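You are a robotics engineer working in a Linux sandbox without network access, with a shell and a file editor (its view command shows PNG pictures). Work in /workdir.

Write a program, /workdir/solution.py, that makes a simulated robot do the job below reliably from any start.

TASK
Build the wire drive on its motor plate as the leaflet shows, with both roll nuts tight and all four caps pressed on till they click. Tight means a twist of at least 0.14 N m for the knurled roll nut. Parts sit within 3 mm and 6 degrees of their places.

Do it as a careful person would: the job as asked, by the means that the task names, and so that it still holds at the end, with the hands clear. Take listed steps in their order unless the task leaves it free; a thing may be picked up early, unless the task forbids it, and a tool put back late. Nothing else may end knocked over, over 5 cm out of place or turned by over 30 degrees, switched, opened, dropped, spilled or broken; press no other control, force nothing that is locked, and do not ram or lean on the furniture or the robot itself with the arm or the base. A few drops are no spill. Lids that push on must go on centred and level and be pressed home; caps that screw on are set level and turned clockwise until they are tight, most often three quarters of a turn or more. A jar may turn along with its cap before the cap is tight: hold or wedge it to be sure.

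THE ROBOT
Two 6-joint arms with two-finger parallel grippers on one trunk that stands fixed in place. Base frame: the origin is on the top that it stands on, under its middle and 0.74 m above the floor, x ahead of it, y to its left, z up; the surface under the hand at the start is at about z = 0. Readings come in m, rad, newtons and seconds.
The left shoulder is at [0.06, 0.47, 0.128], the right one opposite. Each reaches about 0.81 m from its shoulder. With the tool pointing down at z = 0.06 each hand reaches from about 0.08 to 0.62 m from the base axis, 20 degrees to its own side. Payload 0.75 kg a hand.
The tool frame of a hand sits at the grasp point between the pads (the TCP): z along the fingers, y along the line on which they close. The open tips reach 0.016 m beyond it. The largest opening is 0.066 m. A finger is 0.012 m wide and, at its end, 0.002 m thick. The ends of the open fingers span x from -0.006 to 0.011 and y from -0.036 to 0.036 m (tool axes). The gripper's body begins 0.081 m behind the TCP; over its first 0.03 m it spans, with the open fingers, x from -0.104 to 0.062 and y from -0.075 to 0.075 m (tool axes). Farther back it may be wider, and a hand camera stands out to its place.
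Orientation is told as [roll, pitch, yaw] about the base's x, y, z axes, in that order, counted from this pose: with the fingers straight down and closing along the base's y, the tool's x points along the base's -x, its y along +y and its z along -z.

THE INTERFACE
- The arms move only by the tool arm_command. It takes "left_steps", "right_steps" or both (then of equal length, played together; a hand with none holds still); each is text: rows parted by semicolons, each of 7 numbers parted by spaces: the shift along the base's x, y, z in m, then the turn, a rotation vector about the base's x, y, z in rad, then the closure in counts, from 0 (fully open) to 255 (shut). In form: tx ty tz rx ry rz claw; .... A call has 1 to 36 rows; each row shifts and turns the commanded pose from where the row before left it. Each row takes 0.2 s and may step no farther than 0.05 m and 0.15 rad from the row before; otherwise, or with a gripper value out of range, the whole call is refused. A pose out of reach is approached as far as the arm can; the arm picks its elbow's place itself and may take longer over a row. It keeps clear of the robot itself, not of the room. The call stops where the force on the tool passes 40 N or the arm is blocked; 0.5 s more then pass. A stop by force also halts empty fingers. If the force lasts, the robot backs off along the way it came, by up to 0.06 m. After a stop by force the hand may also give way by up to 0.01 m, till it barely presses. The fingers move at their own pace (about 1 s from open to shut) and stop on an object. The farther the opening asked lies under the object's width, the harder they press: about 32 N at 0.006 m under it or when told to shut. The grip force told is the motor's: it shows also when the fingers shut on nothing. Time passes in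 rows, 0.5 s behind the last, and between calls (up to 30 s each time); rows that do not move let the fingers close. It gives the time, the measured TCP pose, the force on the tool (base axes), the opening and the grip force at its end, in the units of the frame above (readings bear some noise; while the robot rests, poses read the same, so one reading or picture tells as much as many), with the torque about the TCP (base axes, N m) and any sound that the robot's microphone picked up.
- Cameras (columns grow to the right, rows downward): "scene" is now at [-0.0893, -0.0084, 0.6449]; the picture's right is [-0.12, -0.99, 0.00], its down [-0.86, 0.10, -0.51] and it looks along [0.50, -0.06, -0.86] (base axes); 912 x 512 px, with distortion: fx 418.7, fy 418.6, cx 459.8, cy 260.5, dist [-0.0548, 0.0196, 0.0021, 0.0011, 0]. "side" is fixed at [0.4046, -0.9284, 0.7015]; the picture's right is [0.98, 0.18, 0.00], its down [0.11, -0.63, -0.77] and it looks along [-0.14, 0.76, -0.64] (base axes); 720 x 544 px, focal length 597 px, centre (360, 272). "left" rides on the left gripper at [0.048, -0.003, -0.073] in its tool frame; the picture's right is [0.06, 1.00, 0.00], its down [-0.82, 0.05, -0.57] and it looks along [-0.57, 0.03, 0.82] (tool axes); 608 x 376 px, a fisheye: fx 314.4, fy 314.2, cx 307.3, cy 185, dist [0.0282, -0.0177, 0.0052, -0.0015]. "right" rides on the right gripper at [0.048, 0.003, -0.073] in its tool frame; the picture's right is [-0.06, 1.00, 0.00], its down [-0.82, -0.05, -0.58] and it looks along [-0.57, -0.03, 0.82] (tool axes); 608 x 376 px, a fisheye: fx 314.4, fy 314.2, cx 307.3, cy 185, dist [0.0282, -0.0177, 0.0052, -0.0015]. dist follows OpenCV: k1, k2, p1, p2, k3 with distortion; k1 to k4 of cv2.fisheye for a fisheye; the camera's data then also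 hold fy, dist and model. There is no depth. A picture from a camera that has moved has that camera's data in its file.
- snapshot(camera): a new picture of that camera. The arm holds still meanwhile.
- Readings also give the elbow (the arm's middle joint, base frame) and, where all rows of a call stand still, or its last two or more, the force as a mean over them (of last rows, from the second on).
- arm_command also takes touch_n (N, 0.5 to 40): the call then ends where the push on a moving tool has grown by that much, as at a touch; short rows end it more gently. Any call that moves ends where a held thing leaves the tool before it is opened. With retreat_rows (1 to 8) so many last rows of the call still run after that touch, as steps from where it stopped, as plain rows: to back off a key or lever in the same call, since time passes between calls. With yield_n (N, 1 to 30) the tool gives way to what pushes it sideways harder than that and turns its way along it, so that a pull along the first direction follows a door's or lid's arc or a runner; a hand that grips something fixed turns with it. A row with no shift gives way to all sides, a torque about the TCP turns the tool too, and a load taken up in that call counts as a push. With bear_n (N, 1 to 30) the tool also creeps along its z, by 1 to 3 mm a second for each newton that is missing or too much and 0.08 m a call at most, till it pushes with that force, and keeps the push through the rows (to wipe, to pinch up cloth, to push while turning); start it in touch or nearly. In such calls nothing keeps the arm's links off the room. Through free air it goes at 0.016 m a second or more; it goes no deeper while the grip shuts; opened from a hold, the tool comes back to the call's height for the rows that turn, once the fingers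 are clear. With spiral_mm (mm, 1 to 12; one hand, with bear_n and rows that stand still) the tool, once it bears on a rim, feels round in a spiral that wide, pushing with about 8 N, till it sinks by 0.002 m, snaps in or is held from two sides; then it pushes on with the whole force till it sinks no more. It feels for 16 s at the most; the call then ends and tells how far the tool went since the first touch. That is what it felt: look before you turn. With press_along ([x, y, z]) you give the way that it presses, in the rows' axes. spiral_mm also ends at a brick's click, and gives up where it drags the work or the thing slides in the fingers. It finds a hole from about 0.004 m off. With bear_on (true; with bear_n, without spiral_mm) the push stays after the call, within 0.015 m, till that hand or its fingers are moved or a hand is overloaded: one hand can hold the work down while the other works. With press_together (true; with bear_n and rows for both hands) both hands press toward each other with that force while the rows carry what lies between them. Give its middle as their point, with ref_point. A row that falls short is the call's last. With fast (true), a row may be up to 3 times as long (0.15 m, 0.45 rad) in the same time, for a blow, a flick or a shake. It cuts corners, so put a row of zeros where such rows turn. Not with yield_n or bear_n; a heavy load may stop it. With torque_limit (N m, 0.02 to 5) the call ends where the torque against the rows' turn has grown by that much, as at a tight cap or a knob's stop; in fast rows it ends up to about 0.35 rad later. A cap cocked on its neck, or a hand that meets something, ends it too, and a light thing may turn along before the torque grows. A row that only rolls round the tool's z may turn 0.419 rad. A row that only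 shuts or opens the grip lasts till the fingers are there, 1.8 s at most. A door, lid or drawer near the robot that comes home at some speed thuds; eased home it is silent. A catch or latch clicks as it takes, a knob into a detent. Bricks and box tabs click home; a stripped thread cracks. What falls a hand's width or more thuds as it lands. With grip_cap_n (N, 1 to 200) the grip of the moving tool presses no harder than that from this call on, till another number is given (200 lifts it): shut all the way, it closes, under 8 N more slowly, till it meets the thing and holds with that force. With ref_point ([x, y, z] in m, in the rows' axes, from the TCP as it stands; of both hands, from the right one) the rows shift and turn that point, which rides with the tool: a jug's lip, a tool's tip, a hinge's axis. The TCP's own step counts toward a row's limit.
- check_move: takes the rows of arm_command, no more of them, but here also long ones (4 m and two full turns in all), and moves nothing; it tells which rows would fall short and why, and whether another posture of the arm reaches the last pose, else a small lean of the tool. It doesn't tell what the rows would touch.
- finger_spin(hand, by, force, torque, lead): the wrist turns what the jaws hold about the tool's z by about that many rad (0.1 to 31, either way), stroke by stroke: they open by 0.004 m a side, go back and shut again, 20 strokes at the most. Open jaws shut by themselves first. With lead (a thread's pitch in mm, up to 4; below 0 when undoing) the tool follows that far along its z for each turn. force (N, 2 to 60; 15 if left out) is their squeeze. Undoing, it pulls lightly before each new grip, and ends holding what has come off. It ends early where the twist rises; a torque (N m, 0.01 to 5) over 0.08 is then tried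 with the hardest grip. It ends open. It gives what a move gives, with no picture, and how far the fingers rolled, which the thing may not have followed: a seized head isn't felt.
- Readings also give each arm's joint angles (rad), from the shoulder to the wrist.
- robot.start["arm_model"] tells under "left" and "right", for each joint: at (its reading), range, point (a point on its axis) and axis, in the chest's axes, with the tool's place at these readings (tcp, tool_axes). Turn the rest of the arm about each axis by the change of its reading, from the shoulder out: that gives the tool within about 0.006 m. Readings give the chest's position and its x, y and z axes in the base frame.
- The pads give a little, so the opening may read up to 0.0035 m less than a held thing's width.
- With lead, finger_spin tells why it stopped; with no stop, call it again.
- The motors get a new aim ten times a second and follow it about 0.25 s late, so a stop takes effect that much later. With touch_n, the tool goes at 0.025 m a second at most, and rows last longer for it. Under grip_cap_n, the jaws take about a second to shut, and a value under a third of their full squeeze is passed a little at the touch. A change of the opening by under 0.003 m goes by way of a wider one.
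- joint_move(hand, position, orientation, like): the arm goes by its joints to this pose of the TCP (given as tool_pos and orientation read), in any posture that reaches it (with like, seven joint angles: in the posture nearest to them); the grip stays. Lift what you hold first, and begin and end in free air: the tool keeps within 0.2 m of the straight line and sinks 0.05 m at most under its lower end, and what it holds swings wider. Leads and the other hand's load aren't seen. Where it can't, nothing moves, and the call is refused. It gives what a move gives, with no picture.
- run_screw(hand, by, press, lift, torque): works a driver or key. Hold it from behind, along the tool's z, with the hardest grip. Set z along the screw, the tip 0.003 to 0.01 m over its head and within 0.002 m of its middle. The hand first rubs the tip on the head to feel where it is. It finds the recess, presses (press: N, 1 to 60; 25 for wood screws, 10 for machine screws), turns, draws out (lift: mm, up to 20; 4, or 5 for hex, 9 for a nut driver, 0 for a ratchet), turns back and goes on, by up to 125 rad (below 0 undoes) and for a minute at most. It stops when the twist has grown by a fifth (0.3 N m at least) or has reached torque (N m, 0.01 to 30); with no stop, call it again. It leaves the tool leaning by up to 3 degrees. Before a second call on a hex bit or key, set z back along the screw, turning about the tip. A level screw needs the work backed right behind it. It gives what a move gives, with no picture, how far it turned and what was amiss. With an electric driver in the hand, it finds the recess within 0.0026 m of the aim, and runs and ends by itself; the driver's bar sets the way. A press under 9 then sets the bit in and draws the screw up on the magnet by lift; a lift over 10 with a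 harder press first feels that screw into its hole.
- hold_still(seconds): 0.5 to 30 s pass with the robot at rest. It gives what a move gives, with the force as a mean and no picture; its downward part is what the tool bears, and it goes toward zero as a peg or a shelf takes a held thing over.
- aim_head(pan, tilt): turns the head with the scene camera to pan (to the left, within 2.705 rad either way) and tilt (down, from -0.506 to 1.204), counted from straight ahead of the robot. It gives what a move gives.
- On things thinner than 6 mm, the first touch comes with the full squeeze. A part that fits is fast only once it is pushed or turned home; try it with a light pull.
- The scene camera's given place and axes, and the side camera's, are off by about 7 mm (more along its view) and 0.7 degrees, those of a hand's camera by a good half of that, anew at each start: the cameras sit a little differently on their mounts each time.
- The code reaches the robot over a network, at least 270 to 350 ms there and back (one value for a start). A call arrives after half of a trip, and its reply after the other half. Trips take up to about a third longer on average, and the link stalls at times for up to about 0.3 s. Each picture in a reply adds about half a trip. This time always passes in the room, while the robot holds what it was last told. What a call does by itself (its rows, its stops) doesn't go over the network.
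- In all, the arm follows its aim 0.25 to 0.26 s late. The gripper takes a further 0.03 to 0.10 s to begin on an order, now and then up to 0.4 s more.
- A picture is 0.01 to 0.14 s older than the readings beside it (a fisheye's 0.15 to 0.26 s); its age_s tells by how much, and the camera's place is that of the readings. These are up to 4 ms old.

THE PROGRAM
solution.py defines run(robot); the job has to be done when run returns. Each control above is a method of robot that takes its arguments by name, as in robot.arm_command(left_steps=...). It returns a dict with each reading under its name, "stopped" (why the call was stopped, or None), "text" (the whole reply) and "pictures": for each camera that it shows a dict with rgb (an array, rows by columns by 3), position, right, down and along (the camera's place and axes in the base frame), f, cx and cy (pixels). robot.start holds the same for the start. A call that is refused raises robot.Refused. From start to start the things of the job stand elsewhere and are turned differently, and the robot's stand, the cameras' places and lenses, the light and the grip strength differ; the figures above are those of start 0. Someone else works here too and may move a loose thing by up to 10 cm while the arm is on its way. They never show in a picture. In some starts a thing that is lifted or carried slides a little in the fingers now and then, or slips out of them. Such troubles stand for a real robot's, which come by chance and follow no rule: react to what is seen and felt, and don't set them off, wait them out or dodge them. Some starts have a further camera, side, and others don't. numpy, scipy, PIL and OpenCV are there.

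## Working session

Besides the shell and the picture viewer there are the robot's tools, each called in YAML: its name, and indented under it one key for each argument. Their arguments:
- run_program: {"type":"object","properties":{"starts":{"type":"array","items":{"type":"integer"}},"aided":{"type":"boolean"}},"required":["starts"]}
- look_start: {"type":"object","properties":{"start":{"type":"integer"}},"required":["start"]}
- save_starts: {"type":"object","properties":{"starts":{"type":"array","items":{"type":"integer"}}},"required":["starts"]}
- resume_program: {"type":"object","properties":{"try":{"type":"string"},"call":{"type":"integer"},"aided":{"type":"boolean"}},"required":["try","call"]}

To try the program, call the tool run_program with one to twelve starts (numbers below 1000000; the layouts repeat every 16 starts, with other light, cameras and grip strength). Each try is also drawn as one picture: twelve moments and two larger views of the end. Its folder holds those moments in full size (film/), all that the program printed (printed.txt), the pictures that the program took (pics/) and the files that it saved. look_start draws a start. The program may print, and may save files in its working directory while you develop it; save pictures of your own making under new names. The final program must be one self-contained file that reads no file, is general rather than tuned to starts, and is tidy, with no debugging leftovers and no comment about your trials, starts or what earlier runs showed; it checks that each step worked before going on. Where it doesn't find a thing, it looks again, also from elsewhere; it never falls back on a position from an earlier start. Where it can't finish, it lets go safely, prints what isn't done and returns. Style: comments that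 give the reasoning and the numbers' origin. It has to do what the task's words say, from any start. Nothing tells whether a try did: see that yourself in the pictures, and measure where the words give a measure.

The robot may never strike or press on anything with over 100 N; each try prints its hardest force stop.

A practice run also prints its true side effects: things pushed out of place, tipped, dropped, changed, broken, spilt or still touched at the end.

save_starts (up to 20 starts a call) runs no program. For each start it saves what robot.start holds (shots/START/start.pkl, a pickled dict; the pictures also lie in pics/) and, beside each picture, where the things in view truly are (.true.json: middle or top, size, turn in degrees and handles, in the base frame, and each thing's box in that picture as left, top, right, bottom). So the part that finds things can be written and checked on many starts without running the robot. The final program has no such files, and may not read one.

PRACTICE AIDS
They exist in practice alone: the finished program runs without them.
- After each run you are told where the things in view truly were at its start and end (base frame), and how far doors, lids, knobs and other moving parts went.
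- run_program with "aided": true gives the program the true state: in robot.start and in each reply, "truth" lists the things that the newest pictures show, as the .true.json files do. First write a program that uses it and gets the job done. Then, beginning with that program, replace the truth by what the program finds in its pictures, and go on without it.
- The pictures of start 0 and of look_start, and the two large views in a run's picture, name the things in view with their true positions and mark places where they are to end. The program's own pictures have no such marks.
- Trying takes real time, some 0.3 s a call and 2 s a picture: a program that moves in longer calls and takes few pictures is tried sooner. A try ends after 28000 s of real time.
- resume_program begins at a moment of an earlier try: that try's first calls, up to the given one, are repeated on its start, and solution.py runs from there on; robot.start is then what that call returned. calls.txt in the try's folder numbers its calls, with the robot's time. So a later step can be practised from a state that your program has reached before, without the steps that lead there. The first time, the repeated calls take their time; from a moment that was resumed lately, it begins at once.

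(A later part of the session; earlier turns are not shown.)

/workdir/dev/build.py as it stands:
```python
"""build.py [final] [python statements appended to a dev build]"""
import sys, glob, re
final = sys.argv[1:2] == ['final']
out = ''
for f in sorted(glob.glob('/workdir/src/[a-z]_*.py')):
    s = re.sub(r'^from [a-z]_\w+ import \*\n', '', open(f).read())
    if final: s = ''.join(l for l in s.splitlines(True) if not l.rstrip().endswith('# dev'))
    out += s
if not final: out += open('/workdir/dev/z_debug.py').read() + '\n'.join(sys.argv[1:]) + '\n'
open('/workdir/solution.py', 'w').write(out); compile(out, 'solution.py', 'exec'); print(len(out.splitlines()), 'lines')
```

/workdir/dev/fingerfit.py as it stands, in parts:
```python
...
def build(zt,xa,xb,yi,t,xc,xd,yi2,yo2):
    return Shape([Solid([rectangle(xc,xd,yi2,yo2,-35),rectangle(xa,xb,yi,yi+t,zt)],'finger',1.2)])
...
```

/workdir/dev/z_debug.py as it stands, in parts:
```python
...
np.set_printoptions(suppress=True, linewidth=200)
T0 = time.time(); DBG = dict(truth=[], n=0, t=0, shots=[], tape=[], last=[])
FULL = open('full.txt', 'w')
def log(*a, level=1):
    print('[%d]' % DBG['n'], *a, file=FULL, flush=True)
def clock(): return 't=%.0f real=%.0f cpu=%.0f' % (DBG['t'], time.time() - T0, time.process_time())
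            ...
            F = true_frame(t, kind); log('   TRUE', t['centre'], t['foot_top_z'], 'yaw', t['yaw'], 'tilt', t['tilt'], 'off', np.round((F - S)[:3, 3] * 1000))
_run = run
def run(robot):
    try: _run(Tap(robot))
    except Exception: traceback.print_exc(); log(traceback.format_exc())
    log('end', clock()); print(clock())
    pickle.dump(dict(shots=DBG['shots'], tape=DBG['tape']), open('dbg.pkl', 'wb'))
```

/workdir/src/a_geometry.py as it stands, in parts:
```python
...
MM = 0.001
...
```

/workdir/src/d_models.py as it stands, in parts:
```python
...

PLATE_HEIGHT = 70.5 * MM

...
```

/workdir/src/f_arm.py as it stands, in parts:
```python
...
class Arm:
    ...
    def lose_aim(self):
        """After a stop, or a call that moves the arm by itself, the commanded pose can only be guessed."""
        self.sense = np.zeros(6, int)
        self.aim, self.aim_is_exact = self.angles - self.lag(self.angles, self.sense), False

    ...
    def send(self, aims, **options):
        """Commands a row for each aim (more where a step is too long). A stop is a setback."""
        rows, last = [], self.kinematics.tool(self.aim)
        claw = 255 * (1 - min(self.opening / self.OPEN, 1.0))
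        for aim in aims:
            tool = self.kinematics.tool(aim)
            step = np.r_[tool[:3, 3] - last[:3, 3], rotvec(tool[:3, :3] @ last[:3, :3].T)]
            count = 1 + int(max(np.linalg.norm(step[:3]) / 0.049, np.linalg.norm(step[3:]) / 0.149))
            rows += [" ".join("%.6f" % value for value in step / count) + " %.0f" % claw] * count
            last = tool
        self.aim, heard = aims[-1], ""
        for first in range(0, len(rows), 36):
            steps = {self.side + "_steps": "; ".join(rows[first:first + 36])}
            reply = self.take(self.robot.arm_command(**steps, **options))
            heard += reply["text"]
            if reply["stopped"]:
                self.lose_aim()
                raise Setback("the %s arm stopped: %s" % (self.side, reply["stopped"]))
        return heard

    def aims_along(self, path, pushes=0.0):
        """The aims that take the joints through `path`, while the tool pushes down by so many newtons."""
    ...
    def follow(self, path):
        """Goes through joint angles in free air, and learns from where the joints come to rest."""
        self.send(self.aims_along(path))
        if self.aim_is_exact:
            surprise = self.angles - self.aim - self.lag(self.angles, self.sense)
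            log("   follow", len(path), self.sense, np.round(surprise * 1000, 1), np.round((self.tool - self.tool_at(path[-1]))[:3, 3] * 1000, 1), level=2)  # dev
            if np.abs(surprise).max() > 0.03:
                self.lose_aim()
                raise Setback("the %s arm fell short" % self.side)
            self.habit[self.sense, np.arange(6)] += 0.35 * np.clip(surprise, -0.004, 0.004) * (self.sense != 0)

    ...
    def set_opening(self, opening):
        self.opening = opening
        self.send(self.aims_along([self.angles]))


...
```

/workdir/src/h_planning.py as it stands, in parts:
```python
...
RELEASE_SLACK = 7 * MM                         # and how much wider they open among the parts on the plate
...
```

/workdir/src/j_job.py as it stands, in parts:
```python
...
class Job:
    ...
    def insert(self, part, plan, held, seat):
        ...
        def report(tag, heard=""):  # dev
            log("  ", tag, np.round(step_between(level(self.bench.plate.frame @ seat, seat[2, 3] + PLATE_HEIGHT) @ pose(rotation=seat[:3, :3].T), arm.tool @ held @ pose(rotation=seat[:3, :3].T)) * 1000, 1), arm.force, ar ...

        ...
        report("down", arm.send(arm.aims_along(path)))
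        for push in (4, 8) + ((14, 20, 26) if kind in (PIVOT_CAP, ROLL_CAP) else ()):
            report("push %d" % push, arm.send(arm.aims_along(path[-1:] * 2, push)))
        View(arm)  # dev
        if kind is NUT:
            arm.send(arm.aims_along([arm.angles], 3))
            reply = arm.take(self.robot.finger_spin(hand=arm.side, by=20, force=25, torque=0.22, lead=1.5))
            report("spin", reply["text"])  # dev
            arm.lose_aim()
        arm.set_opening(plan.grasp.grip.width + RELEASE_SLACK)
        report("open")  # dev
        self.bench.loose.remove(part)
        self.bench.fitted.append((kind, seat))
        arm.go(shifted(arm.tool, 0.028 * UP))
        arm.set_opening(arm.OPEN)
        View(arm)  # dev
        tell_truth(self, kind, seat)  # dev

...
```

run_program:
  starts: [3]
  aided: true

```text
start 3: the program ran to its end; ended at 217 s after 112 calls; force stops 0; side effects: none; picture: runs/007_start3/film.png
truly, at the start (base frame, m): motor pinion middle [0.129, 0.27, 0.012], turned 59.0 degrees; inlet guide middle [0.272, 0.199, 0.015], turned 85.0 degrees; middle guide middle [0.516, -0.351, 0.015], turned 158.0 degrees; outlet guide middle [0.304, -0.331, 0.015], turned 40.0 degrees; drive gear middle [0.351, 0.158, 0.011], turned -48.0 degrees; grooved feed roll middle [0.48, 0.481, 0.006], turned 61.0 degrees; pressure arm middle [0.406, 0.268, 0.015], turned 94.0 degrees; smooth pressure roll middle [0.182, 0.378, 0.006], turned 75.0 degrees; spring tensioner middle [0.319, 0.443, 0.011], turned 0.0 degrees; drive gear middle [0.402, -0.112, 0.011], turned -37.0 degrees; grooved feed roll middle [0.139, -0.045, 0.006], turned 46.0 degrees; pressure arm middle [0.434, -0.27, 0.015], turned -30.0 degrees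; smooth pressure roll middle [0.417, 0.039, 0.006], turned 121.0 degrees; spring tensioner middle [0.13, -0.306, 0.011], turned 174.0 degrees; knurled roll nut middle [0.216, 0.252, 0.008], turned 29.0 degrees; pivot cap middle [0.444, 0.387, 0.007], turned -63.0 degrees
truly, at the end (base frame, m): motor pinion middle [0.241, 0.0, 0.084], turned 0.0 degrees; inlet guide middle [0.272, 0.199, 0.015], turned 85.0 degrees; middle guide middle [0.516, -0.351, 0.015], turned 158.0 degrees; outlet guide middle [0.304, -0.331, 0.015], turned 40.0 degrees; drive gear middle [0.255, 0.04, 0.083], turned -32.0 degrees; grooved feed roll middle [0.48, 0.481, 0.006], turned 61.0 degrees; pressure arm middle [0.406, 0.268, 0.015], turned 94.0 degrees; smooth pressure roll middle [0.182, 0.378, 0.006], turned 75.0 degrees; spring tensioner middle [0.319, 0.443, 0.011], turned 0.0 degrees; drive gear middle [0.255, -0.04, 0.083], turned -135.0 degrees; grooved feed roll middle [0.139, -0.045, 0.006], turned 46.0 degrees; pressure arm middle [0.434, -0.27, 0.015], turned -30.0 degrees; smooth pressure roll middle [0.417, 0.039, 0.006], turned 121.0 degrees; spring tensioner middle [0.13, -0.306, 0.011], turned 174.0 degrees; knurled roll nut middle [0.216, 0.252, 0.008], turned 29.0 degrees; pivot cap middle [0.444, 0.387, 0.007], turned -63.0 degrees
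t=217 real=171 cpu=14
```

```bash
cd /workdir
grep -v "see fingers" runs/007_start3/full.txt | cut -c1-170 | awk 'NR<12 || NR>17' | head -105
```

```text
[2]    follow 9 [ 1  1  1 -1 -1  1] [ 7.   8.5  0.9 -6.7 -3.5  6.3] [ 1.5  0.4 -2.3]
[4]    follow 4 [-1 -1  1 -1 -1 -1] [-2.8 -1.6 -3.9  1.4  7.3 -4. ] [-0.9 -0.3  1.6]
[6] plate 0.71 [ 0.272 -0.002  0.071]
[6] leaflet 0.83 [ 0.21   0.076 -0.07 ]
[7]    follow 17 [-1  1 -1  1  1 -1] [-2.5 -6.3  8.7  2.8 -4.8 -5.1] [-1.1  0.5  0.5]
[8]     see plate 0.72 1851 [ -1.2  -6.6   0.7 -32.3   1.4  -3.5]
[9]    follow 10 [-1  1 -1  1  1  1] [-1.6 -1.4  5.  -0.  -6.4 -8.1] [-0.5 -0.8 -0.8]
[10]     see plate 0.64 1534 [ 0.9  0.3 -0.1 -0.4  1.2 -0.8]
[11]    follow 13 [ 1 -1  1 -1 -1  1] [-1.5  0.3  5.2  2.  -8.2  0.6] [ 0.  -0.8 -1.6]
[12]     see plate 0.67 1556 [ 0.9  0.5  0.5 -6.1 -3.9  2.7]
[13]    follow 14 [ 1  1  1 -1 -1  1] [-0.1  8.2 -1.7  3.7 -9.3  4.4] [ 2.3 -1.1 -2.6]
[20]     see plate 0.68 2031 [-0.2 -0.4  0.6 -0.4 -3.3 -1.7]
[20] calibrated left 7 [-0.  2. -4. 14. 34. -4. -0.  2.  2. -2.  7. -3.] [20.   3.2  5.   1.4  2.2  4.7  0.1  0.1  0.1  1.   1.3  1.3] [0.2714 0.0023 0.0705]
[21]    follow 17 [ 1 -1  1  1 -1  1] [-0.   1.9 -1.2 -1.2  2.8  0.3] [-0.2 -0.4 -0.1]
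[22]    follow 17 [ 1  1 -1 -1  1  1] [ 2.4  0.8  0.2 -2.4 -0.6  6.6] [-0.6  0.6 -0.5]
[23]     see plate 0.73 1931 [  -1.4    7.9    6.7   54.6   28.5 -102.7]
[24]    follow 10 [-1  1 -1  1  1  1] [-1.8 -5.2 10.4  3.  -2.3 -6.6] [-0.5 -1.3 -0.2]
[25]     see plate 0.73 1834 [-0.8 -0.4 -0.9 -0.1  6.7 -1. ]
[26]    follow 12 [ 1 -1  1 -1 -1  1] [ 1.5 -0.6  4.  -2.8 -9.9  3.7] [ 0.3  1.1 -0.7]
[27]     see plate 0.69 1740 [-0.2  0.7  0.1  4.6 -1.1 -0.1]
[28]    follow 13 [ 1 -1  1 -1 -1 -1] [  0.9   4.1   1.    0.  -15.3   4. ] [-0.5  3.  -1.4]
[29]     see plate 0.73 2061 [-1.2  0.6  0.4  8.1  4.   6.4]
[30]    follow 15 [-1  1 -1  1  1 -1] [  3.1  -4.1  11.8   1.7 -13.3  10.4] [-1.6  1.  -1.6]
[31]     see plate 0.74 1535 [ 0.4  0.6 -0.   4.7  2.5 -0.7]
[32]    follow 14 [-1  1 -1  1 -1 -1] [ 1.8  6.1 -6.5 -0.8 -7.   1.8] [ 0.9  2.7 -1. ]
[33]     see plate 0.73 1914 [ 0.2 -0.2 -0.5 -3.3 -0.8  1. ]
[34]    follow 18 [ 1  1 -1 -1  1  1] [ 1.4  4.8  0.5 -2.4  0.  -2.8] [-0.1  0.3 -2.3]
[35]     see plate 0.74 1663 [ 0.1 -0.1 -0.7 -2.2  0.5 -0.2]
[35] calibrated right 7 [ 21.   8.   2. -49.  26. -84.   2.  -8.   1.   0.  -3.  -1.] [2.3 2.6 4.1 1.3 2.1 3.9 0.2 0.1 0.1 0.9 1.4 1.3] [ 0.2675 -0.0005  0.0705]
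[39] known 16 t=87 real=67 cpu=10
[39] motor pinion [0.129 0.27 ] left cost 0.7 lean 0 final t=87 real=68 cpu=10
[40]    follow 16 [-1 -1  1  1 -1  1] [-4.8 -2.2 -5.7  0.4  0.1 -1.5] [ 0.7 -1.2  2.3]
[41]    follow 23 [-1  1  1  1 -1 -1] [-0.4 -5.   3.8 -0.8 -1.6  8.2] [-0.5  0.7  0. ]
[42]     see motor pinion 0.68 324 [-3.   5.3  0.2 -1.4 -0.7  1.7]
[43]    follow 7 [-1  1  1  1 -1 -1] [-4.7  1.9 -0.6  3.  -4.1 -5.5] [-0.3 -1.  -0.3]
[44]     see motor pinion 0.72 291 [ 0.6 -0.5  1.2 -6.2 -5.2 -1.7]
[45]    follow 3 [1 0 0 0 1 0] [ 1.9  0.  -0.  -2.   0.7  3. ] [-0.   0.1 -0. ]
[46]   gripped 15.6 off [-0.  -0.5  0.3  0.7 -0.4 -4.5] [0.9 0.6 1.3]
[47]    follow 5 [ 0 -1 -1  0  1  0] [ 5.   7.1 -4.2 -3.  -1.   9. ] [ 0.9 -1.  -0.5]
[48]     see held motor pinion 0.64 216 [ 0.  -0.5  0.1  0.6 -0.1 -4.8]
[49]    follow 23 [ 1  1  1  1 -1  1] [-1.3  4.5  1.4  2.3  4.8  1.9] [-0.6  1.  -2.6]
[50]     see held motor pinion 0.67 222 [-0.   0.   0.1  0.4 -0.6  0.8]
[50]     see plate 0.66 656 [-0.2  0.6  0.2  4.   2.2 -0.3]
[51]    follow 5 [ 1  1  1 -1 -1 -1] [-0.  -0.9  5.8  0.7 -1.5 -1.1] [-0.5  0.9 -1.2]
[52]    follow 3 [ 0  0  0  0 -1  0] [ 0.   0.  -0.   0.   4.5  0. ] [-0.4  0.9 -0. ]
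[53]    follow 3 [ 0  0  0  0 -1  0] [ 0.  -0.  -3.  -2.   3.4  0. ] [-0.5 -0.1  0.9]
[54]    follow 3 [1 0 0 0 0 0] [-1.  -0.  -2.   0.  -0.1  0. ] [-0.4 -0.5  0.6]
[54]    over [-0.4 -0.6 23.8 -3.   0.2  0.6] [ 1.  -2.3 -0.8] [0.03 0.1  0.03] 15.6 
[56]    down [-0.2 -0.9  1.6 -5.8 -0.9 -1.4] [ 0.8 -2.6  5.3] [ 0.2   0.14 -0.01] 15.6 
[57]    push 4 [-0.5 -0.5 -2.5  1.4 -0.3 -2.7] [ 0.6 -3.   6.4] [-0.37  0.01  0.  ] 15.6 
[58]    push 8 [-0.5 -0.2 -2.8  1.7  1.9 -1.4] [ 1.9 -5.8 11.4] [ 0.14 -0.14 -0.04] 15.6 
[60]    open [-2.2  0.1 -2.8  5.4  3.2 -4.4] [-0.2 -0.8  0.2] [0.24 0.19 0.03] 23.8 
[61]    follow 5 [ 0 -1 -1  0  1  0] [ 0.   3.9 -5.2  0.   5.7  0. ] [ 0.  -0.  -0.8]
[63]    TRUE [0.241, 0.0, 0.084] [0.072, 0.096] yaw 0.0 tilt 0 off [ 7.  1. -2.]
[63] drive gear [ 0.402 -0.112] right cost 1.0 lean 0 final t=129 real=103 cpu=12
[64]    follow 20 [ 1 -1  1  0 -1 -1] [ 2.6 -2.  -7.7 -3.  -2.7  3.2] [ 1.6 -0.1  2.8]
[66]    follow 23 [ 1  1  1  0 -1 -1] [ 1.9  5.5 -5.8 -2.   1.7 -5.5] [ 0.4  1.1 -1. ]
[67]     see drive gear 0.66 508 [-6.1 -4.3 -0.9  0.7  4.8  6.8]
[68]    follow 7 [ 1  1  1  1 -1  1] [ 2.  -0.9  3.3 -2.3 -0.   2.6] [-1.  -0.3 -0.5]
[69]     see drive gear 0.68 397 [-0.9 -0.2 -0.5 -3.1  4.3  0.7]
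[70]    follow 3 [ 0  0  0  0 -1  0] [ 0.   0.   3.   0.  -8.4  0. ] [ 0.3  0.5 -0.8]
[71]    follow 3 [0 0 0 0 1 0] [ 0.   0.   2.   0.  -4.9  0. ] [ 0.2  0.4 -0.5]
[72]   gripped 19.2 off [ 0.1 -0.4  1.8  4.2  5.6  0. ] [-1.9 -3.8 -0.2]
[73]    follow 5 [ 0 -1 -1  0  1  0] [-2.   5.8 -0.3 -2.   3.8  3. ] [ 0.3 -1.7 -2.8]
[74]     see held drive gear 0.63 383 [-0.3 -0.2 -0.2 -0.9  1.5  3.9]
[75]    follow 24 [ 1  1  1 -1 -1  1] [ 0.3  1.4 10.9 -2.3 -1.4 -0.3] [-0.6 -2.1 -3.9]
[76]     see held drive gear 0.61 384 [-0.1 -0.  -0.1 -1.1  0.4 -3. ]
[76]     see plate 0.79 1207 [ 0.1 -0.2  0.8  1.3  4.1  1.6]
[77]    follow 5 [ 0  1  1  1 -1 -1] [ 0.  -1.6  7.5  1.1 -1.4  1.2] [-0.8 -1.4 -1.3]
[78]    follow 3 [ 0  0  0  0 -1  0] [ 0.  -0.   0.   0.   5.5  0. ] [-0.6 -0.9  0. ]
[79]    follow 3 [ 0  0  0  0 -1  0] [ 0.  -0.   0.   0.  -6.4  0. ] [ 0.3  1.1 -0. ]
[80]    follow 3 [0 0 0 0 1 0] [ 0.   0.   2.   0.  -5.2  0. ] [ 0.1  0.7 -0.6]
[80]    over [ 0.1  0.8 29.6  6.7 -2.2 -1.7] [ 0.9  4.7 -1.9] [ 0.28 -0.21  0.  ] 19.2 
[82]    down [ 0.1 -0.4 -0.3  0.5 -1.5 -0.7] [0.6 3.1 4. ] [-0.24  0.19  0.  ] 19.2 
[83]    push 4 [ 0.1 -0.4 -0.3  0.5 -1.5 -0.7] [-0.6 -1.   6.4] [ 0.15 -0.18  0.05] 19.2 
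[84]    push 8 [-0.5 -0.1 -0.3  1.7  1.1  0.5] [ 2.7  4.6 13.1] [-0.12  0.13  0.04] 19.2 
[86]    open [-0.5 -0.5 -2.1 -0.6  1.  -3.2] [ 0.   0.6 -1.6] [ 0.09 -0.03  0.04] 26.7 
[87]    follow 5 [ 0 -1 -1  0  1  0] [ 0.  -3.6  7.2  0.  -5.6  3. ] [-0.3 -0.7 -0.4]
[89]    TRUE [0.255, -0.04, 0.083] [0.072, 0.094] yaw -135.0 tilt 0 off [ 7.  1. -2.]
[89] drive gear [0.351 0.158] left cost 0.7 lean 0 final t=178 real=139 cpu=13
[90]    follow 19 [-1 -1  1  1  1  1] [-3.  -1.7  0.6 -0.2  0.5 -0.9] [-0.4 -0.8  0.2]
[91]    follow 17 [-1  1  1  1 -1  1] [ -4.3   6.3 -12.2   0.1   9.   -2.1] [-0.3 -2.5  0.7]
[92]     see drive gear 0.58 474 [-3.7 -5.8  1.2  0.9 -4.  -2.8]
[93]    follow 7 [-1  1  1  0 -1 -1] [ 0.9 -0.4 -5.4  0.   7.9  0.1] [ 0.5 -0.1  1.5]
[94]     see drive gear 0.62 392 [-0.   1.2  1.2 -2.1 -4.   1.9]
[95]   gripped 19.2 off [-0.   0.2 -1.  -0.3  1.8  0.9] [ 0.   0.6 -0.6]
[96]    follow 5 [ 0 -1 -1  0  1  0] [-4.   8.9 -7.1  0.   9.4 -5. ] [-1.3 -1.1 -1.9]
[97]     see held drive gear 0.47 374 [-0.   0.1  0.1 -0.4  1.5  7.5]
[98]    follow 13 [-1  1  1 -1 -1 -1] [-0.8 -4.8  5.  -5.4  2.   3.2] [-1.9  1.   1.1]
[99]     see held drive gear 0.51 373 [-0.1 -0.1  0.3  1.4  1.7 -5.3]
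[99]     see plate 0.70 1209 [-0.2  0.7  0.5  2.2  2.7  0.8]
[100]    follow 6 [ 1  1  1  1 -1 -1] [-1.  -0.8  5.2  0.4 -5.3  4.1] [-0.6 -0.  -0.9]
[101]    follow 3 [ 1  0  0  0 -1  0] [ 1.3 -0.   0.   0.   2.8  0. ] [ 0.1  0.7 -0. ]
[102]    follow 3 [-1  0  0  0 -1  0] [ 0.7 -0.   0.   0.   2.6  0. ] [ 0.1  0.7 -0. ]
[103]    follow 3 [-1  0  0  0 -1  0] [ 0.7 -0.   0.   0.   0.6  0. ] [ 0.3  0.3 -0. ]
[103]    over [ 0.3  0.3 30.6 -1.2 -0.7 -3.5] [-1.3  5.8 -3.1] [-0.06  0.07  0.01] 19.2 
[105]    down [ 0.3 -0.4  0.3 -2.5 -0.2  1.8] [0.2 1.2 2.8] [ 0.31  0.02 -0.01] 19.2 
[106]    push 4 [-0.   0.4 -2.3  2.1  1.7 -3.2] [-2.4  6.1  1.8] [-0.28 -0.27  0.02] 19.2 
[107]    push 8 [ 0.4 -0.1 -2.1  2.5  0.9 -2.4] [ 0.  -0.2  8.4] [-0.18 -0.02 -0.06] 19.2 
[109]    open [-0.7  1.2 -5.1 11.5  2.7 -0.9] [-0.8  0.8 -3.3] [-0.11 -0.04  0.  ] 27.2 
[110]    follow 5 [ 0 -1 -1  0  1  0] [ 0.   1.1 -6.7 -2.   6.6  2. ] [-0.2 -0.5  1.4]
[112]    TRUE [0.255, 0.04, 0.083] [0.072, 0.094] yaw -32.0 tilt 0 off [ 7.  1. -2.]
[112] end t=217 real=171 cpu=14
```

```bash
cd /workdir; python3 - <<'E'
s=open('src/f_arm.py').read()
s=s.replace("+= 0.35 * np.clip","+= 0.1 * np.clip")
s=s.replace('''        self.aim, heard = aims[-1], ""
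''','''        DBG['servo'].append(dict(side=self.side, n=DBG['n'] + 1, q0=self.angles, aim0=self.aim, aims=np.array(aims), sense=self.sense.copy(), exact=self.aim_is_exact, caller=traceback.extract_stack()[-2].name, calls=(len(rows) + 35) // 36))  # dev
        self.aim, heard = aims[-1], ""
''')
open('src/f_arm.py','w').write(s)
s=open('dev/z_debug.py').read()
s=s.replace("DBG = dict(truth=[],","DBG = dict(servo=[], truth=[],").replace("dict(shots=DBG['shots'],","dict(servo=DBG['servo'], shots=DBG['shots'],")
s=s.replace("print('[%d]' % DBG['n'], *a, file=FULL, flush=True)","if level < 2: print('[%d]' % DBG['n'], *a, file=FULL, flush=True)")
open('dev/z_debug.py','w').write(s)
s=open('src/d_models.py').read()
s=s.replace("PLATE_HEIGHT = 70.5 * MM","PLATE_HEIGHT = 69 * MM")
open('src/d_models.py','w').write(s)
s=open('src/j_job.py').read()
s=s.replace('''        arm.set_opening(plan.grasp.grip.width + RELEASE_SLACK)
        report("open")''','''        arm.send(arm.aims_along([arm.angles]))
        arm.set_opening(plan.grasp.grip.width + RELEASE_SLACK)
        report("open")''')
s=s.replace('''            arm.lose_aim()
        arm.send(''','''            arm.lose_aim()
            arm.opening = plan.grasp.grip.width + RELEASE_SLACK
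        arm.send(''')
open('src/j_job.py','w').write(s)
E
python3 dev/build.py "ONLY=range(20)"
```

```text
1552 lines
```

run_program:
  starts: [3,0,2]
  aided: true

```text
start 3: the program ran to its end; ended at 942 s after 531 calls; force stops 0; side effects: none; picture: runs/008_start3/film.png
truly, at the start (base frame, m): motor pinion middle [0.129, 0.27, 0.012], turned 59.0 degrees; inlet guide middle [0.272, 0.199, 0.015], turned 85.0 degrees; middle guide middle [0.516, -0.351, 0.015], turned 158.0 degrees; outlet guide middle [0.304, -0.331, 0.015], turned 40.0 degrees; drive gear middle [0.351, 0.158, 0.011], turned -48.0 degrees; grooved feed roll middle [0.48, 0.481, 0.006], turned 61.0 degrees; pressure arm middle [0.406, 0.268, 0.015], turned 94.0 degrees; smooth pressure roll middle [0.182, 0.378, 0.006], turned 75.0 degrees; spring tensioner middle [0.319, 0.443, 0.011], turned 0.0 degrees; drive gear middle [0.402, -0.112, 0.011], turned -37.0 degrees; grooved feed roll middle [0.139, -0.045, 0.006], turned 46.0 degrees; pressure arm middle [0.434, -0.27, 0.015], turned -30.0 degrees; smooth pressure roll middle [0.417, 0.039, 0.006], turned 121.0 degrees; spring tensioner middle [0.13, -0.306, 0.011], turned 174.0 degrees; knurled roll nut middle [0.216, 0.252, 0.008], turned 29.0 degrees; pivot cap middle [0.444, 0.387, 0.007], turned -63.0 degrees
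truly, at the end (base frame, m): motor pinion middle [0.241, 0.0, 0.084], turned 0.0 degrees; inlet guide middle [0.275, 0.082, 0.085], turned -91.0 degrees; middle guide middle [0.516, -0.351, 0.015], turned 158.0 degrees; outlet guide middle [0.304, -0.331, 0.015], turned 40.0 degrees; drive gear middle [0.255, 0.04, 0.083], turned -31.0 degrees; grooved feed roll middle [0.255, -0.04, 0.088], turned -12.0 degrees; pressure arm middle [0.314, 0.05, 0.087], turned -90.0 degrees; smooth pressure roll middle [0.182, 0.378, 0.006], turned 75.0 degrees; spring tensioner middle [0.339, 0.084, 0.087], turned -90.0 degrees; drive gear middle [0.255, -0.04, 0.083], turned -134.0 degrees; grooved feed roll middle [0.259, 0.036, 0.097], turned 151.0 degrees; pressure arm middle [0.315, -0.051, 0.087], turned -89.0 degrees; smooth pressure roll middle [0.295, -0.041, 0.088], turned -103.0 degrees; spring tensioner middle [0.34, -0.084, 0.087], turned -90.0 degrees; knurled roll nut middle [0.255, -0.04, 0.107], turned -146.0 degrees; pivot cap middle [0.335, -0.02, 0.101], turned -101.0 degrees
Setback: the left arm stopped: stopped in row 1 (left hand): the held thing left the tool; the commanded pose is now the measured one
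Setback: the right arm stopped: stopped in row 11 (right hand): the held thing left the tool; the commanded pose is now the measured one
Setback: the feed roll is no longer where it was
Setback: out of the left arm's reach
Setback: no roll nut
Setback: no roll nut
Setback: no roll nut
Setback: no roll nut
Setback: no roll nut
Setback: no roll nut
Setback: no roll nut
Setback: no roll nut
Setback: no roll nut
Setback: the left arm has no clear way
Setback: the left arm has no clear way
Setback: the left arm has no clear way
Setback: the left arm has no clear way
Setback: the left arm has no clear way
Setback: the left arm has no clear way
Setback: the left arm has no clear way
Setback: the left arm has no clear way
Setback: the left arm has no clear way
Setback: the left arm has no clear way
Setback: no pivot cap
Setback: no pivot cap
Setback: no pivot cap
Setback: no pivot cap
Setback: no pivot cap
Setback: the left arm fell short
Setback: the left arm fell short
Setback: the left arm fell short
Setback: the left arm fell short
Setback: the left arm fell short
Setback: no roll cap
Setback: no roll cap
Setback: no roll cap
Setback: no roll cap
Setback: no roll cap
Setback: no roll cap
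Setback: no roll cap
Setback: no roll cap
Setback: no roll cap
Setback: no roll cap
Setback: the right arm stopped: stopped in row 5 (right hand): the held thing left the tool; the commanded pose is now the measured one
t=942 real=767 cpu=37

start 0: the program ran to its end; ended at 1117 s after 598 calls; force stops 0; side effects: none; picture: runs/008_start0/film.png
truly, at the start (base frame, m): motor pinion middle [0.103, 0.097, 0.012], turned -104.0 degrees; inlet guide middle [0.116, 0.222, 0.015], turned -121.0 degrees; middle guide middle [0.196, -0.221, 0.015], turned -36.0 degrees; outlet guide middle [0.118, -0.34, 0.015], turned 168.0 degrees; drive gear middle [0.555, 0.208, 0.011], turned 159.0 degrees; grooved feed roll middle [0.474, 0.191, 0.006], turned 82.0 degrees; pressure arm middle [0.413, -0.024, 0.015], turned 78.0 degrees; smooth pressure roll middle [0.422, 0.395, 0.006], turned -24.0 degrees; spring tensioner middle [0.365, 0.125, 0.011], turned -171.0 degrees; drive gear middle [0.327, -0.486, 0.011], turned 146.0 degrees; grooved feed roll middle [0.229, -0.53, 0.006], turned 15.0 degrees; pressure arm middle [0.387, -0.286, 0.015], turned 37.0 degrees; smooth pressure roll middle [0.427, -0.104, 0.006], turned -177.0 degrees; spring tensioner middle [0.238, -0.334, 0.011], turned -103.0 degrees; knurled roll nut middle [0.404, 0.313, 0.008], turned 161.0 degrees; pivot cap middle [0.274, 0.233, 0.007], turned 142.0 degrees
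truly, at the end (base frame, m): motor pinion middle [0.241, -0.1, 0.084], turned -90.0 degrees; inlet guide middle [0.275, -0.018, 0.085], turned -90.0 degrees; middle guide middle [0.275, -0.1, 0.085], turned -91.0 degrees; outlet guide middle [0.118, -0.34, 0.015], turned 168.0 degrees; drive gear middle [0.255, -0.06, 0.083], turned -142.0 degrees; grooved feed roll middle [0.255, -0.06, 0.088], turned 18.0 degrees; pressure arm middle [0.026, -0.17, 0.015], turned 109.0 degrees; smooth pressure roll middle [0.296, -0.061, 0.083], turned 137.0 degrees; spring tensioner middle [0.34, -0.016, 0.087], turned -90.0 degrees; drive gear middle [0.255, -0.14, 0.083], turned -149.0 degrees; grooved feed roll middle [0.255, -0.14, 0.088], turned 87.0 degrees; pressure arm middle [0.314, -0.151, 0.087], turned -90.0 degrees; smooth pressure roll middle [0.294, -0.141, 0.088], turned 166.0 degrees; spring tensioner middle [0.339, -0.185, 0.087], turned -90.0 degrees; knurled roll nut middle [0.317, -0.105, 0.078], turned 35.0 degrees; pivot cap middle [0.335, -0.12, 0.101], turned 68.0 degrees
Setback: no roll nut
Setback: no roll nut
Setback: no roll nut
Setback: no roll nut
Setback: no roll nut
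Setback: the right arm fell short
Setback: the right arm fell short
Setback: the right arm fell short
Setback: the right arm fell short
Setback: the right arm fell short
Setback: the left arm stopped: stopped in row 7 (left hand): the held thing left the tool; the commanded pose is now the measured one
Setback: the right arm stopped: stopped in row 8 (right hand): the held thing left the tool; the commanded pose is now the measured one
Setback: the orange pressure arm is no longer where it was
Setback: no orange pressure arm
Setback: no pivot cap
Setback: no pivot cap
Setback: no pivot cap
Setback: no pivot cap
Setback: no pivot cap
Setback: no roll cap
Setback: no roll cap
Setback: no roll cap
Setback: no roll cap
Setback: no roll cap
Setback: no roll cap
Setback: no roll cap
Setback: no roll cap
Setback: no roll cap
Setback: no roll cap
t=1117 real=865 cpu=36

start 2: the program ran to its end; ended at 1067 s after 581 calls; force stops 3, the hardest at 43 N; side effects: wd nut l on the floor; picture: runs/008_start2/film.png
truly, at the start (base frame, m): motor pinion middle [0.246, 0.396, 0.012], turned -132.0 degrees; inlet guide middle [0.339, 0.257, 0.015], turned -153.0 degrees; middle guide middle [0.375, -0.113, 0.015], turned 90.0 degrees; outlet guide middle [0.2, -0.16, 0.015], turned -125.0 degrees; drive gear middle [0.15, 0.366, 0.011], turned 83.0 degrees; grooved feed roll middle [0.446, 0.137, 0.006], turned -14.0 degrees; pressure arm middle [0.444, 0.28, 0.015], turned 30.0 degrees; smooth pressure roll middle [0.133, 0.26, 0.006], turned -177.0 degrees; spring tensioner middle [0.522, 0.395, 0.011], turned 32.0 degrees; drive gear middle [0.18, 0.091, 0.011], turned -57.0 degrees; grooved feed roll middle [0.335, -0.29, 0.006], turned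 -150.0 degrees; pressure arm middle [0.342, -0.2, 0.015], turned 92.0 degrees; smooth pressure roll middle [0.25, -0.379, 0.006], turned -6.0 degrees; spring tensioner middle [0.435, -0.489, 0.011], turned -127.0 degrees; knurled roll nut middle [0.314, 0.572, 0.008], turned -101.0 degrees; pivot cap middle [0.471, 0.46, 0.007], turned 74.0 degrees
truly, at the end (base frame, m): motor pinion middle [0.291, 0.05, 0.084], turned 179.0 degrees; inlet guide middle [0.325, 0.132, 0.085], turned -90.0 degrees; middle guide middle [0.361, 0.064, 0.076], turned 98.0 degrees; outlet guide middle [0.31, -0.033, 0.084], turned 82.0 degrees; drive gear middle [0.309, 0.076, 0.1], turned 46.0 degrees; grooved feed roll middle [0.33, 0.048, 0.095], turned 2.0 degrees; pressure arm middle [0.364, 0.101, 0.096], turned -89.0 degrees; smooth pressure roll middle [0.345, 0.088, 0.111], turned -161.0 degrees; spring tensioner middle [0.39, 0.134, 0.087], turned -90.0 degrees; drive gear middle [0.305, 0.01, 0.083], turned -51.0 degrees; grooved feed roll middle [0.308, 0.01, 0.097], turned 166.0 degrees; pressure arm middle [0.369, -0.003, 0.095], turned -81.0 degrees; smooth pressure roll middle [0.352, 0.037, 0.088], turned 28.0 degrees; spring tensioner middle [0.439, 0.056, 0.011], turned -179.0 degrees; knurled roll nut middle [-0.004, -0.248, -0.726], turned -40.0 degrees; pivot cap middle [0.385, 0.029, 0.108], turned 64.0 degrees
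Setback: the left arm stopped: stopped in row 2 (left hand): the force on the tool passed its limit at 43 N (the readings are from after the stop); the commanded pose is now the measured one
Setback: the drive gear is no longer where it was
Setback: no drive gear
Setback: no drive gear
Setback: no drive gear
Setback: the left arm stopped: stopped in row 2 (left hand): the force on the tool passed its limit at 42 N (the readings are from after the stop); the commanded pose is now the measured one
Setback: the feed roll is no longer where it was
Setback: no feed roll
Setback: no feed roll
Setback: no feed roll
Setback: no roll nut
Setback: no roll nut
Setback: no roll nut
Setback: no roll nut
Setback: no roll nut
Setback: the right arm fell short
Setback: no middle guide
Setback: no middle guide
Setback: no middle guide
Setback: no middle guide
Setback: the left arm stopped: stopped in row 2 (left hand): the force on the tool passed its limit at 40 N (the readings are from after the stop); the commanded pose is now the measured one
Setback: the pivot cap is no longer where it was
Setback: no pivot cap
Setback: no pivot cap
Setback: no pivot cap
Setback: no pivot cap
Setback: no pivot cap
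Setback: no pivot cap
Setback: no pivot cap
Setback: no pivot cap
Setback: no roll cap
Setback: no roll cap
Setback: no roll cap
Setback: no roll cap
Setback: no roll cap
Setback: no roll cap
Setback: no roll cap
Setback: no roll cap
Setback: no roll cap
Setback: no roll cap
t=1066 real=832 cpu=30
```

```bash
cd /workdir; sed -i 's/^_run = run$/_print = print\ndef print(*a, **k): _print(*a, **k) if "file" in k else log("!!", *a)\n_run = run/; s/log(.end., clock()); print(clock())/log("end", clock()); _print(clock())/' dev/z_debug.py; grep -v "see \|  open\|push 4" runs/008_start3/full.txt | cut -c1-330 | awk -F'[][]' '$2>=112' | head -90
```

```text
[112]    over [ 0.1  0.3 31.6  4.6  0.8 -0.4] [-0.3 -0.7  3.2] [ 0.3   0.02 -0.01] 19.1 
[114]    down [ 0.4  0.7 -0.9 -2.9 -4.5 -1.2] [ 0.8 -2.5  3. ] [0.28 0.01 0.  ] 19.1 
[116]    push 8 [ 0.4  0.8 -1.5 -0.8  0.6  1.8] [ 4.5 -8.7 15.7] [ 0.4  -0.02 -0.04] 19.1 
[122]    TRUE [0.255, 0.04, 0.083] [0.072, 0.094] yaw -31.0 tilt 0 off [ 6.  1. -0.]
[122] feed roll [ 0.139 -0.045] right cost 3.1 lean 0 final t=229 real=184 cpu=15
[132]   gripped 38.7 off [ 0.  -0.1 -2.9  6.3  3.6 41.5] [1.3 6.  0.4]
[135]       ~ arm_command heard: thud | stopped in row 11 (right hand): the held thing left the tool; the commanded pose is now the measured one
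[135] feed roll [ 0.132 -0.045] right cost 2.8 lean 0 final t=260 real=204 cpu=17
[138] feed roll [0.48  0.481] left cost 3.1 lean 0 final t=266 real=208 cpu=17
[144]   gripped 39.0 off [-0.5 -0.7  2.8  1.3 -1.3 -4. ] [-9.3  0.5  0. ]
[152]    over [-0.7 -0.  24.7  1.7  0.8 -5.2] [-6.8 16.8 -5.6] [-0.28 -0.12  0.01] 39.0 
[154]    down [-0.3 -0.4 -0.5  1.1 -0.5 -2.2] [  6. -18.   1.] [ 0.24  0.15 -0.04] 39.0 
[156]    push 8 [ 0.5 -0.1 -1.6  1.7  0.8  3.9] [ 0.4  1.  12.1] [0.   0.08 0.  ] 39.0 
[162]    TRUE [0.255, -0.041, 0.088] [0.082, 0.094] yaw -14.0 tilt 0 off [ 6. -0.  0.]
[166] known 12 t=314 real=250 cpu=18
[166] feed roll [0.142 0.007] left cost 3.3 lean 0 final t=314 real=251 cpu=19
[174]   gripped 38.5 off [-0.6  2.3  2.6 -5.2  1.5  2.1] [-1.   7.6  1.5]
[182]    over [ 1.  -1.  18.2 -2.3  0.1 -1.8] [ 1.6 -0.1 -0.5] [-0.23 -0.18 -0.01] 38.5 
[184]    down [  2.5  -3.5  10.  -21.6 -10.6  -4.3] [ 2.4 -4.9 17.6] [ 0.41  0.31 -0.07] 38.7 
[186]    push 8 [  2.8  -2.7   8.2 -21.5  -8.4   5.2] [ 1.9 -2.2 20.9] [0.06 0.21 0.02] 38.7 
[192]    TRUE [0.259, 0.036, 0.097] [0.08, 0.115] yaw 151.0 tilt 31 off [10. -3. -2.]
[192] roll nut [0.216 0.252] left cost 2.2 lean 0 final t=356 real=290 cpu=20
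[200]   gripped 26.0 off [-1.1 -0.3  4.5 -2.4  2.9 -9.4] [-4.1  2.8 11.8]
[205]    over [ 0.3  0.2  5.   7.5 -0.5  1.8] [  9.2 -25.3   2.8] [0.22 0.15 0.  ] 26.0 
[207]    down [ 0.   1.   4.4  6.6 -0.8  1.7] [  6.3 -18.6   5.8] [ 0.34  0.12 -0.02] 26.0 
[209]    push 8 [-0.1  0.3  2.4  0.5  1.2  1.6] [-6.5 16.  14.1] [-0.08 -0.09  0.03] 26.0 
[212]       ~ finger_spin fingers rolled: 2.67 | strokes: 5 | stopped: the arm has no room for the strokes
[212]    spin [    0.3    -2.      0.7     6.8    57.  -2982.6] [  5.  -12.3   2.1] [0.21 0.23 0.01] 25.4 fingers rolled: 2.67 | strokes: 5 | stopped: the arm has no room for the strokes
[218] known 10 t=425 real=347 cpu=20
[222] known 10 t=431 real=353 cpu=20
[226] known 10 t=436 real=358 cpu=21
[230] known 10 t=442 real=365 cpu=21
[234] known 10 t=448 real=372 cpu=21
[238] known 10 t=453 real=378 cpu=21
[242] known 10 t=459 real=385 cpu=21
[246] known 10 t=465 real=391 cpu=21
[250] known 10 t=470 real=398 cpu=21
[250] outlet guide [ 0.298 -0.336] right cost 0.7 lean 0 final t=470 real=398 cpu=21
[251] outlet guide [ 0.298 -0.336] right cost 0.7 lean 0 final t=472 real=399 cpu=21
[251] outlet guide [ 0.298 -0.336] right cost 0.7 lean 0 final t=472 real=399 cpu=21
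[251] outlet guide [ 0.298 -0.336] right cost 0.7 lean 0 final t=472 real=399 cpu=21
[251] outlet guide [ 0.298 -0.336] right cost 0.7 lean 0 final t=472 real=400 cpu=22
[251] middle guide [ 0.516 -0.351] right cost 1.0 lean 0 final t=472 real=400 cpu=22
[251] middle guide [ 0.516 -0.351] right cost 1.0 lean 0 final t=472 real=400 cpu=22
[251] middle guide [ 0.516 -0.351] right cost 1.0 lean 0 final t=472 real=401 cpu=22
[251] middle guide [ 0.516 -0.351] right cost 1.0 lean 0 final t=472 real=401 cpu=23
[251] middle guide [ 0.516 -0.351] right cost 1.0 lean 0 final t=472 real=401 cpu=23
[251] inlet guide [0.271 0.191] left cost 1.1 lean 0 final t=472 real=401 cpu=23
[260]   gripped 11.0 off [ 1.2 -1.1  0.4 15.3 11.3 -8.7] [-0.2  1.2  0.1]
[268]    over [-0.3 -0.8 12.  -0.3 -4.6  7.3] [ 0.5 -0.8  0.8] [-0.05  0.08  0.05] 11.0 
[270]    down [ 0.1  0.7  0.  -0.8 -1.5  7.2] [-2.8  4.1  2.2] [0.16 0.06 0.03] 11.0 
[272]    push 8 [ 0.4  0.3  0.  -2.6 -2.4  1.2] [ 3.3 -7.3 16.8] [ 0.42  0.02 -0.04] 11.0 
[278]    TRUE [0.275, 0.082, 0.085] [0.07, 0.1] yaw -91.0 tilt 0 off [6. 1. 1.]
[278] yellow pressure arm [ 0.418 -0.237] right cost 0.7 lean 0 final t=524 real=437 cpu=24
[285]   gripped 16.7 off [ 0.4 -0.4  0.2 -1.5  2.6 -3.8] [1.9 0.3 0.4]
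[292]    over [-0.1 -0.1 34.9 -0.6 -0.1 -3.7] [-3.9 -5.2 -3. ] [ 0.22 -0.25 -0.01] 16.7 
[294]    down [-0.8  0.8  0.8  1.2 -1.2  0.2] [2.2 2.9 4.5] [-0.22  0.23  0.  ] 16.7 
[296]    push 8 [-1.4  1.1  0.8  2.7  1.4  1.9] [ 3.9  7.3 16.6] [-0.46  0.05  0.02] 16.7 
[302]    TRUE [0.314, -0.05, 0.087] [0.072, 0.101] yaw -90.0 tilt 0 off [ 5.  1. -0.]
[302] orange pressure arm [0.383 0.297] left cost 0.9 lean 0 final t=564 real=471 cpu=26
[308]   gripped 17.0 off [ 0.2 -0.6  0.8 -0.9  0.5  1.9] [-1.   0.   0.2]
[317]    over [ 2.7  0.3 28.2 -1.1 -6.5 -5.6] [ 0.9 -1.6  0.8] [-0.32 -0.05  0.06] 17.0 
[319]    down [-0.1  0.1 -1.8 -2.4 -2.5 -3.6] [  6.7 -10.8  10.3] [ 0.43  0.19 -0.02] 17.0 
[321]    push 8 [-0.1  0.3 -1.7 -0.8  0.7 -3.3] [-1.3  1.2 10. ] [-0.05 -0.3  -0.01] 17.0 
[327]    TRUE [0.315, 0.05, 0.087] [0.072, 0.101] yaw -90.0 tilt 0 off [ 6.  0. -0.]
[327] pivot cap [0.444 0.387] left cost 3.4 lean -10 final t=611 real=508 cpu=27
[335]   gripped 16.0 off [ -1.4  -0.6   2.6  -9.1  -7.4 -13.3] [-2.6  0.   1.2]
[343]    over [ 0.6 -0.3  1.3 -5.7 -7.1 -8.4] [  6.6 -12.2   4.2] [0.29 0.15 0.  ] 15.9 
[345]    down [ 0.4 -0.1  1.3 -5.5 -5.5 -1.6] [-8.3 13.5 -0.1] [-0.05 -0.2  -0.02] 15.9 
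[346]       ~ arm_command heard: snap
[347]    push 8 [-0.4  0.2 -0.2 -0.5 -0.  -4.2] [ 2.3 -5.8 14.4] [ 0.15  0.19 -0.01] 15.9 
[348]    push 14 [-0.1  0.4 -0.2  0.5 -1.8 -4.3] [ 2.4 -3.5 17.6] [-0.14 -0.02 -0.01] 15.9 
[349]    push 20 [-0.4  0.8 -1.9  3.2  1.5  4.5] [ 10.4 -18.3  28.5] [ 0.33  0.17 -0.02] 15.9 
[350]    push 26 [-0.5  0.3 -1.9  0.8  1.7  0.7] [  6.8 -12.1  30.6] [-0.08 -0.18 -0.01] 15.9 
[356]    TRUE [0.335, -0.02, 0.101] [0.094, 0.107] yaw -101.0 tilt 0 off [6. 1. 1.]
[360] known 6 t=661 real=547 cpu=28
[364] known 6 t=666 real=552 cpu=28
[368] known 6 t=672 real=557 cpu=28
[372] known 6 t=678 real=562 cpu=28
[376] known 6 t=683 real=567 cpu=28
[376] pressure roll [0.417 0.039] left cost 4.8 lean -10 final t=683 real=568 cpu=29
[384]   gripped 36.2 off [ 0.5  1.1  1.6 -7.3  1.6  6.3] [ 1.6 -1.5 -0.4]
[392]    over [ 1.  -0.7 22.3 -6.3  2.3 -1.7] [ 4.7 -9.6  3.1] [0.24 0.17 0.03] 36.2 
[394]    down [-0.7 -0.4  0.1 -3.   0.5  0.4] [-0.3 -1.5  3.2] [0.21 0.23 0.01] 36.2 
[396]    push 8 [-0.6  0.6 -0.6  1.8 -0.1 -1.4] [-3.4  6.   9.4] [-0.25 -0.19 -0.01] 36.2 
[402]    TRUE [0.295, -0.041, 0.088] [0.082, 0.094] yaw -103.0 tilt 0 off [ 7. -1.  0.]
[402] pressure roll [0.182 0.378] left cost 2.4 lean 0 final t=726 real=605 cpu=30
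[405]       ~ arm_command left hand out of reach, approached as far as the arm can: row 3 (row 3: the arm would meet the robot's body; short by 0.01 m and 0.0 rad)
[405] pressure roll [0.178 0.378] left cost 2.5 lean 0 final t=735 real=611 cpu=31
[410]       ~ arm_command left hand out of reach, approached as far as the arm can: row 3 (row 3: the arm would meet the robot's body; short by 0.008 m and 0.0 rad)
```

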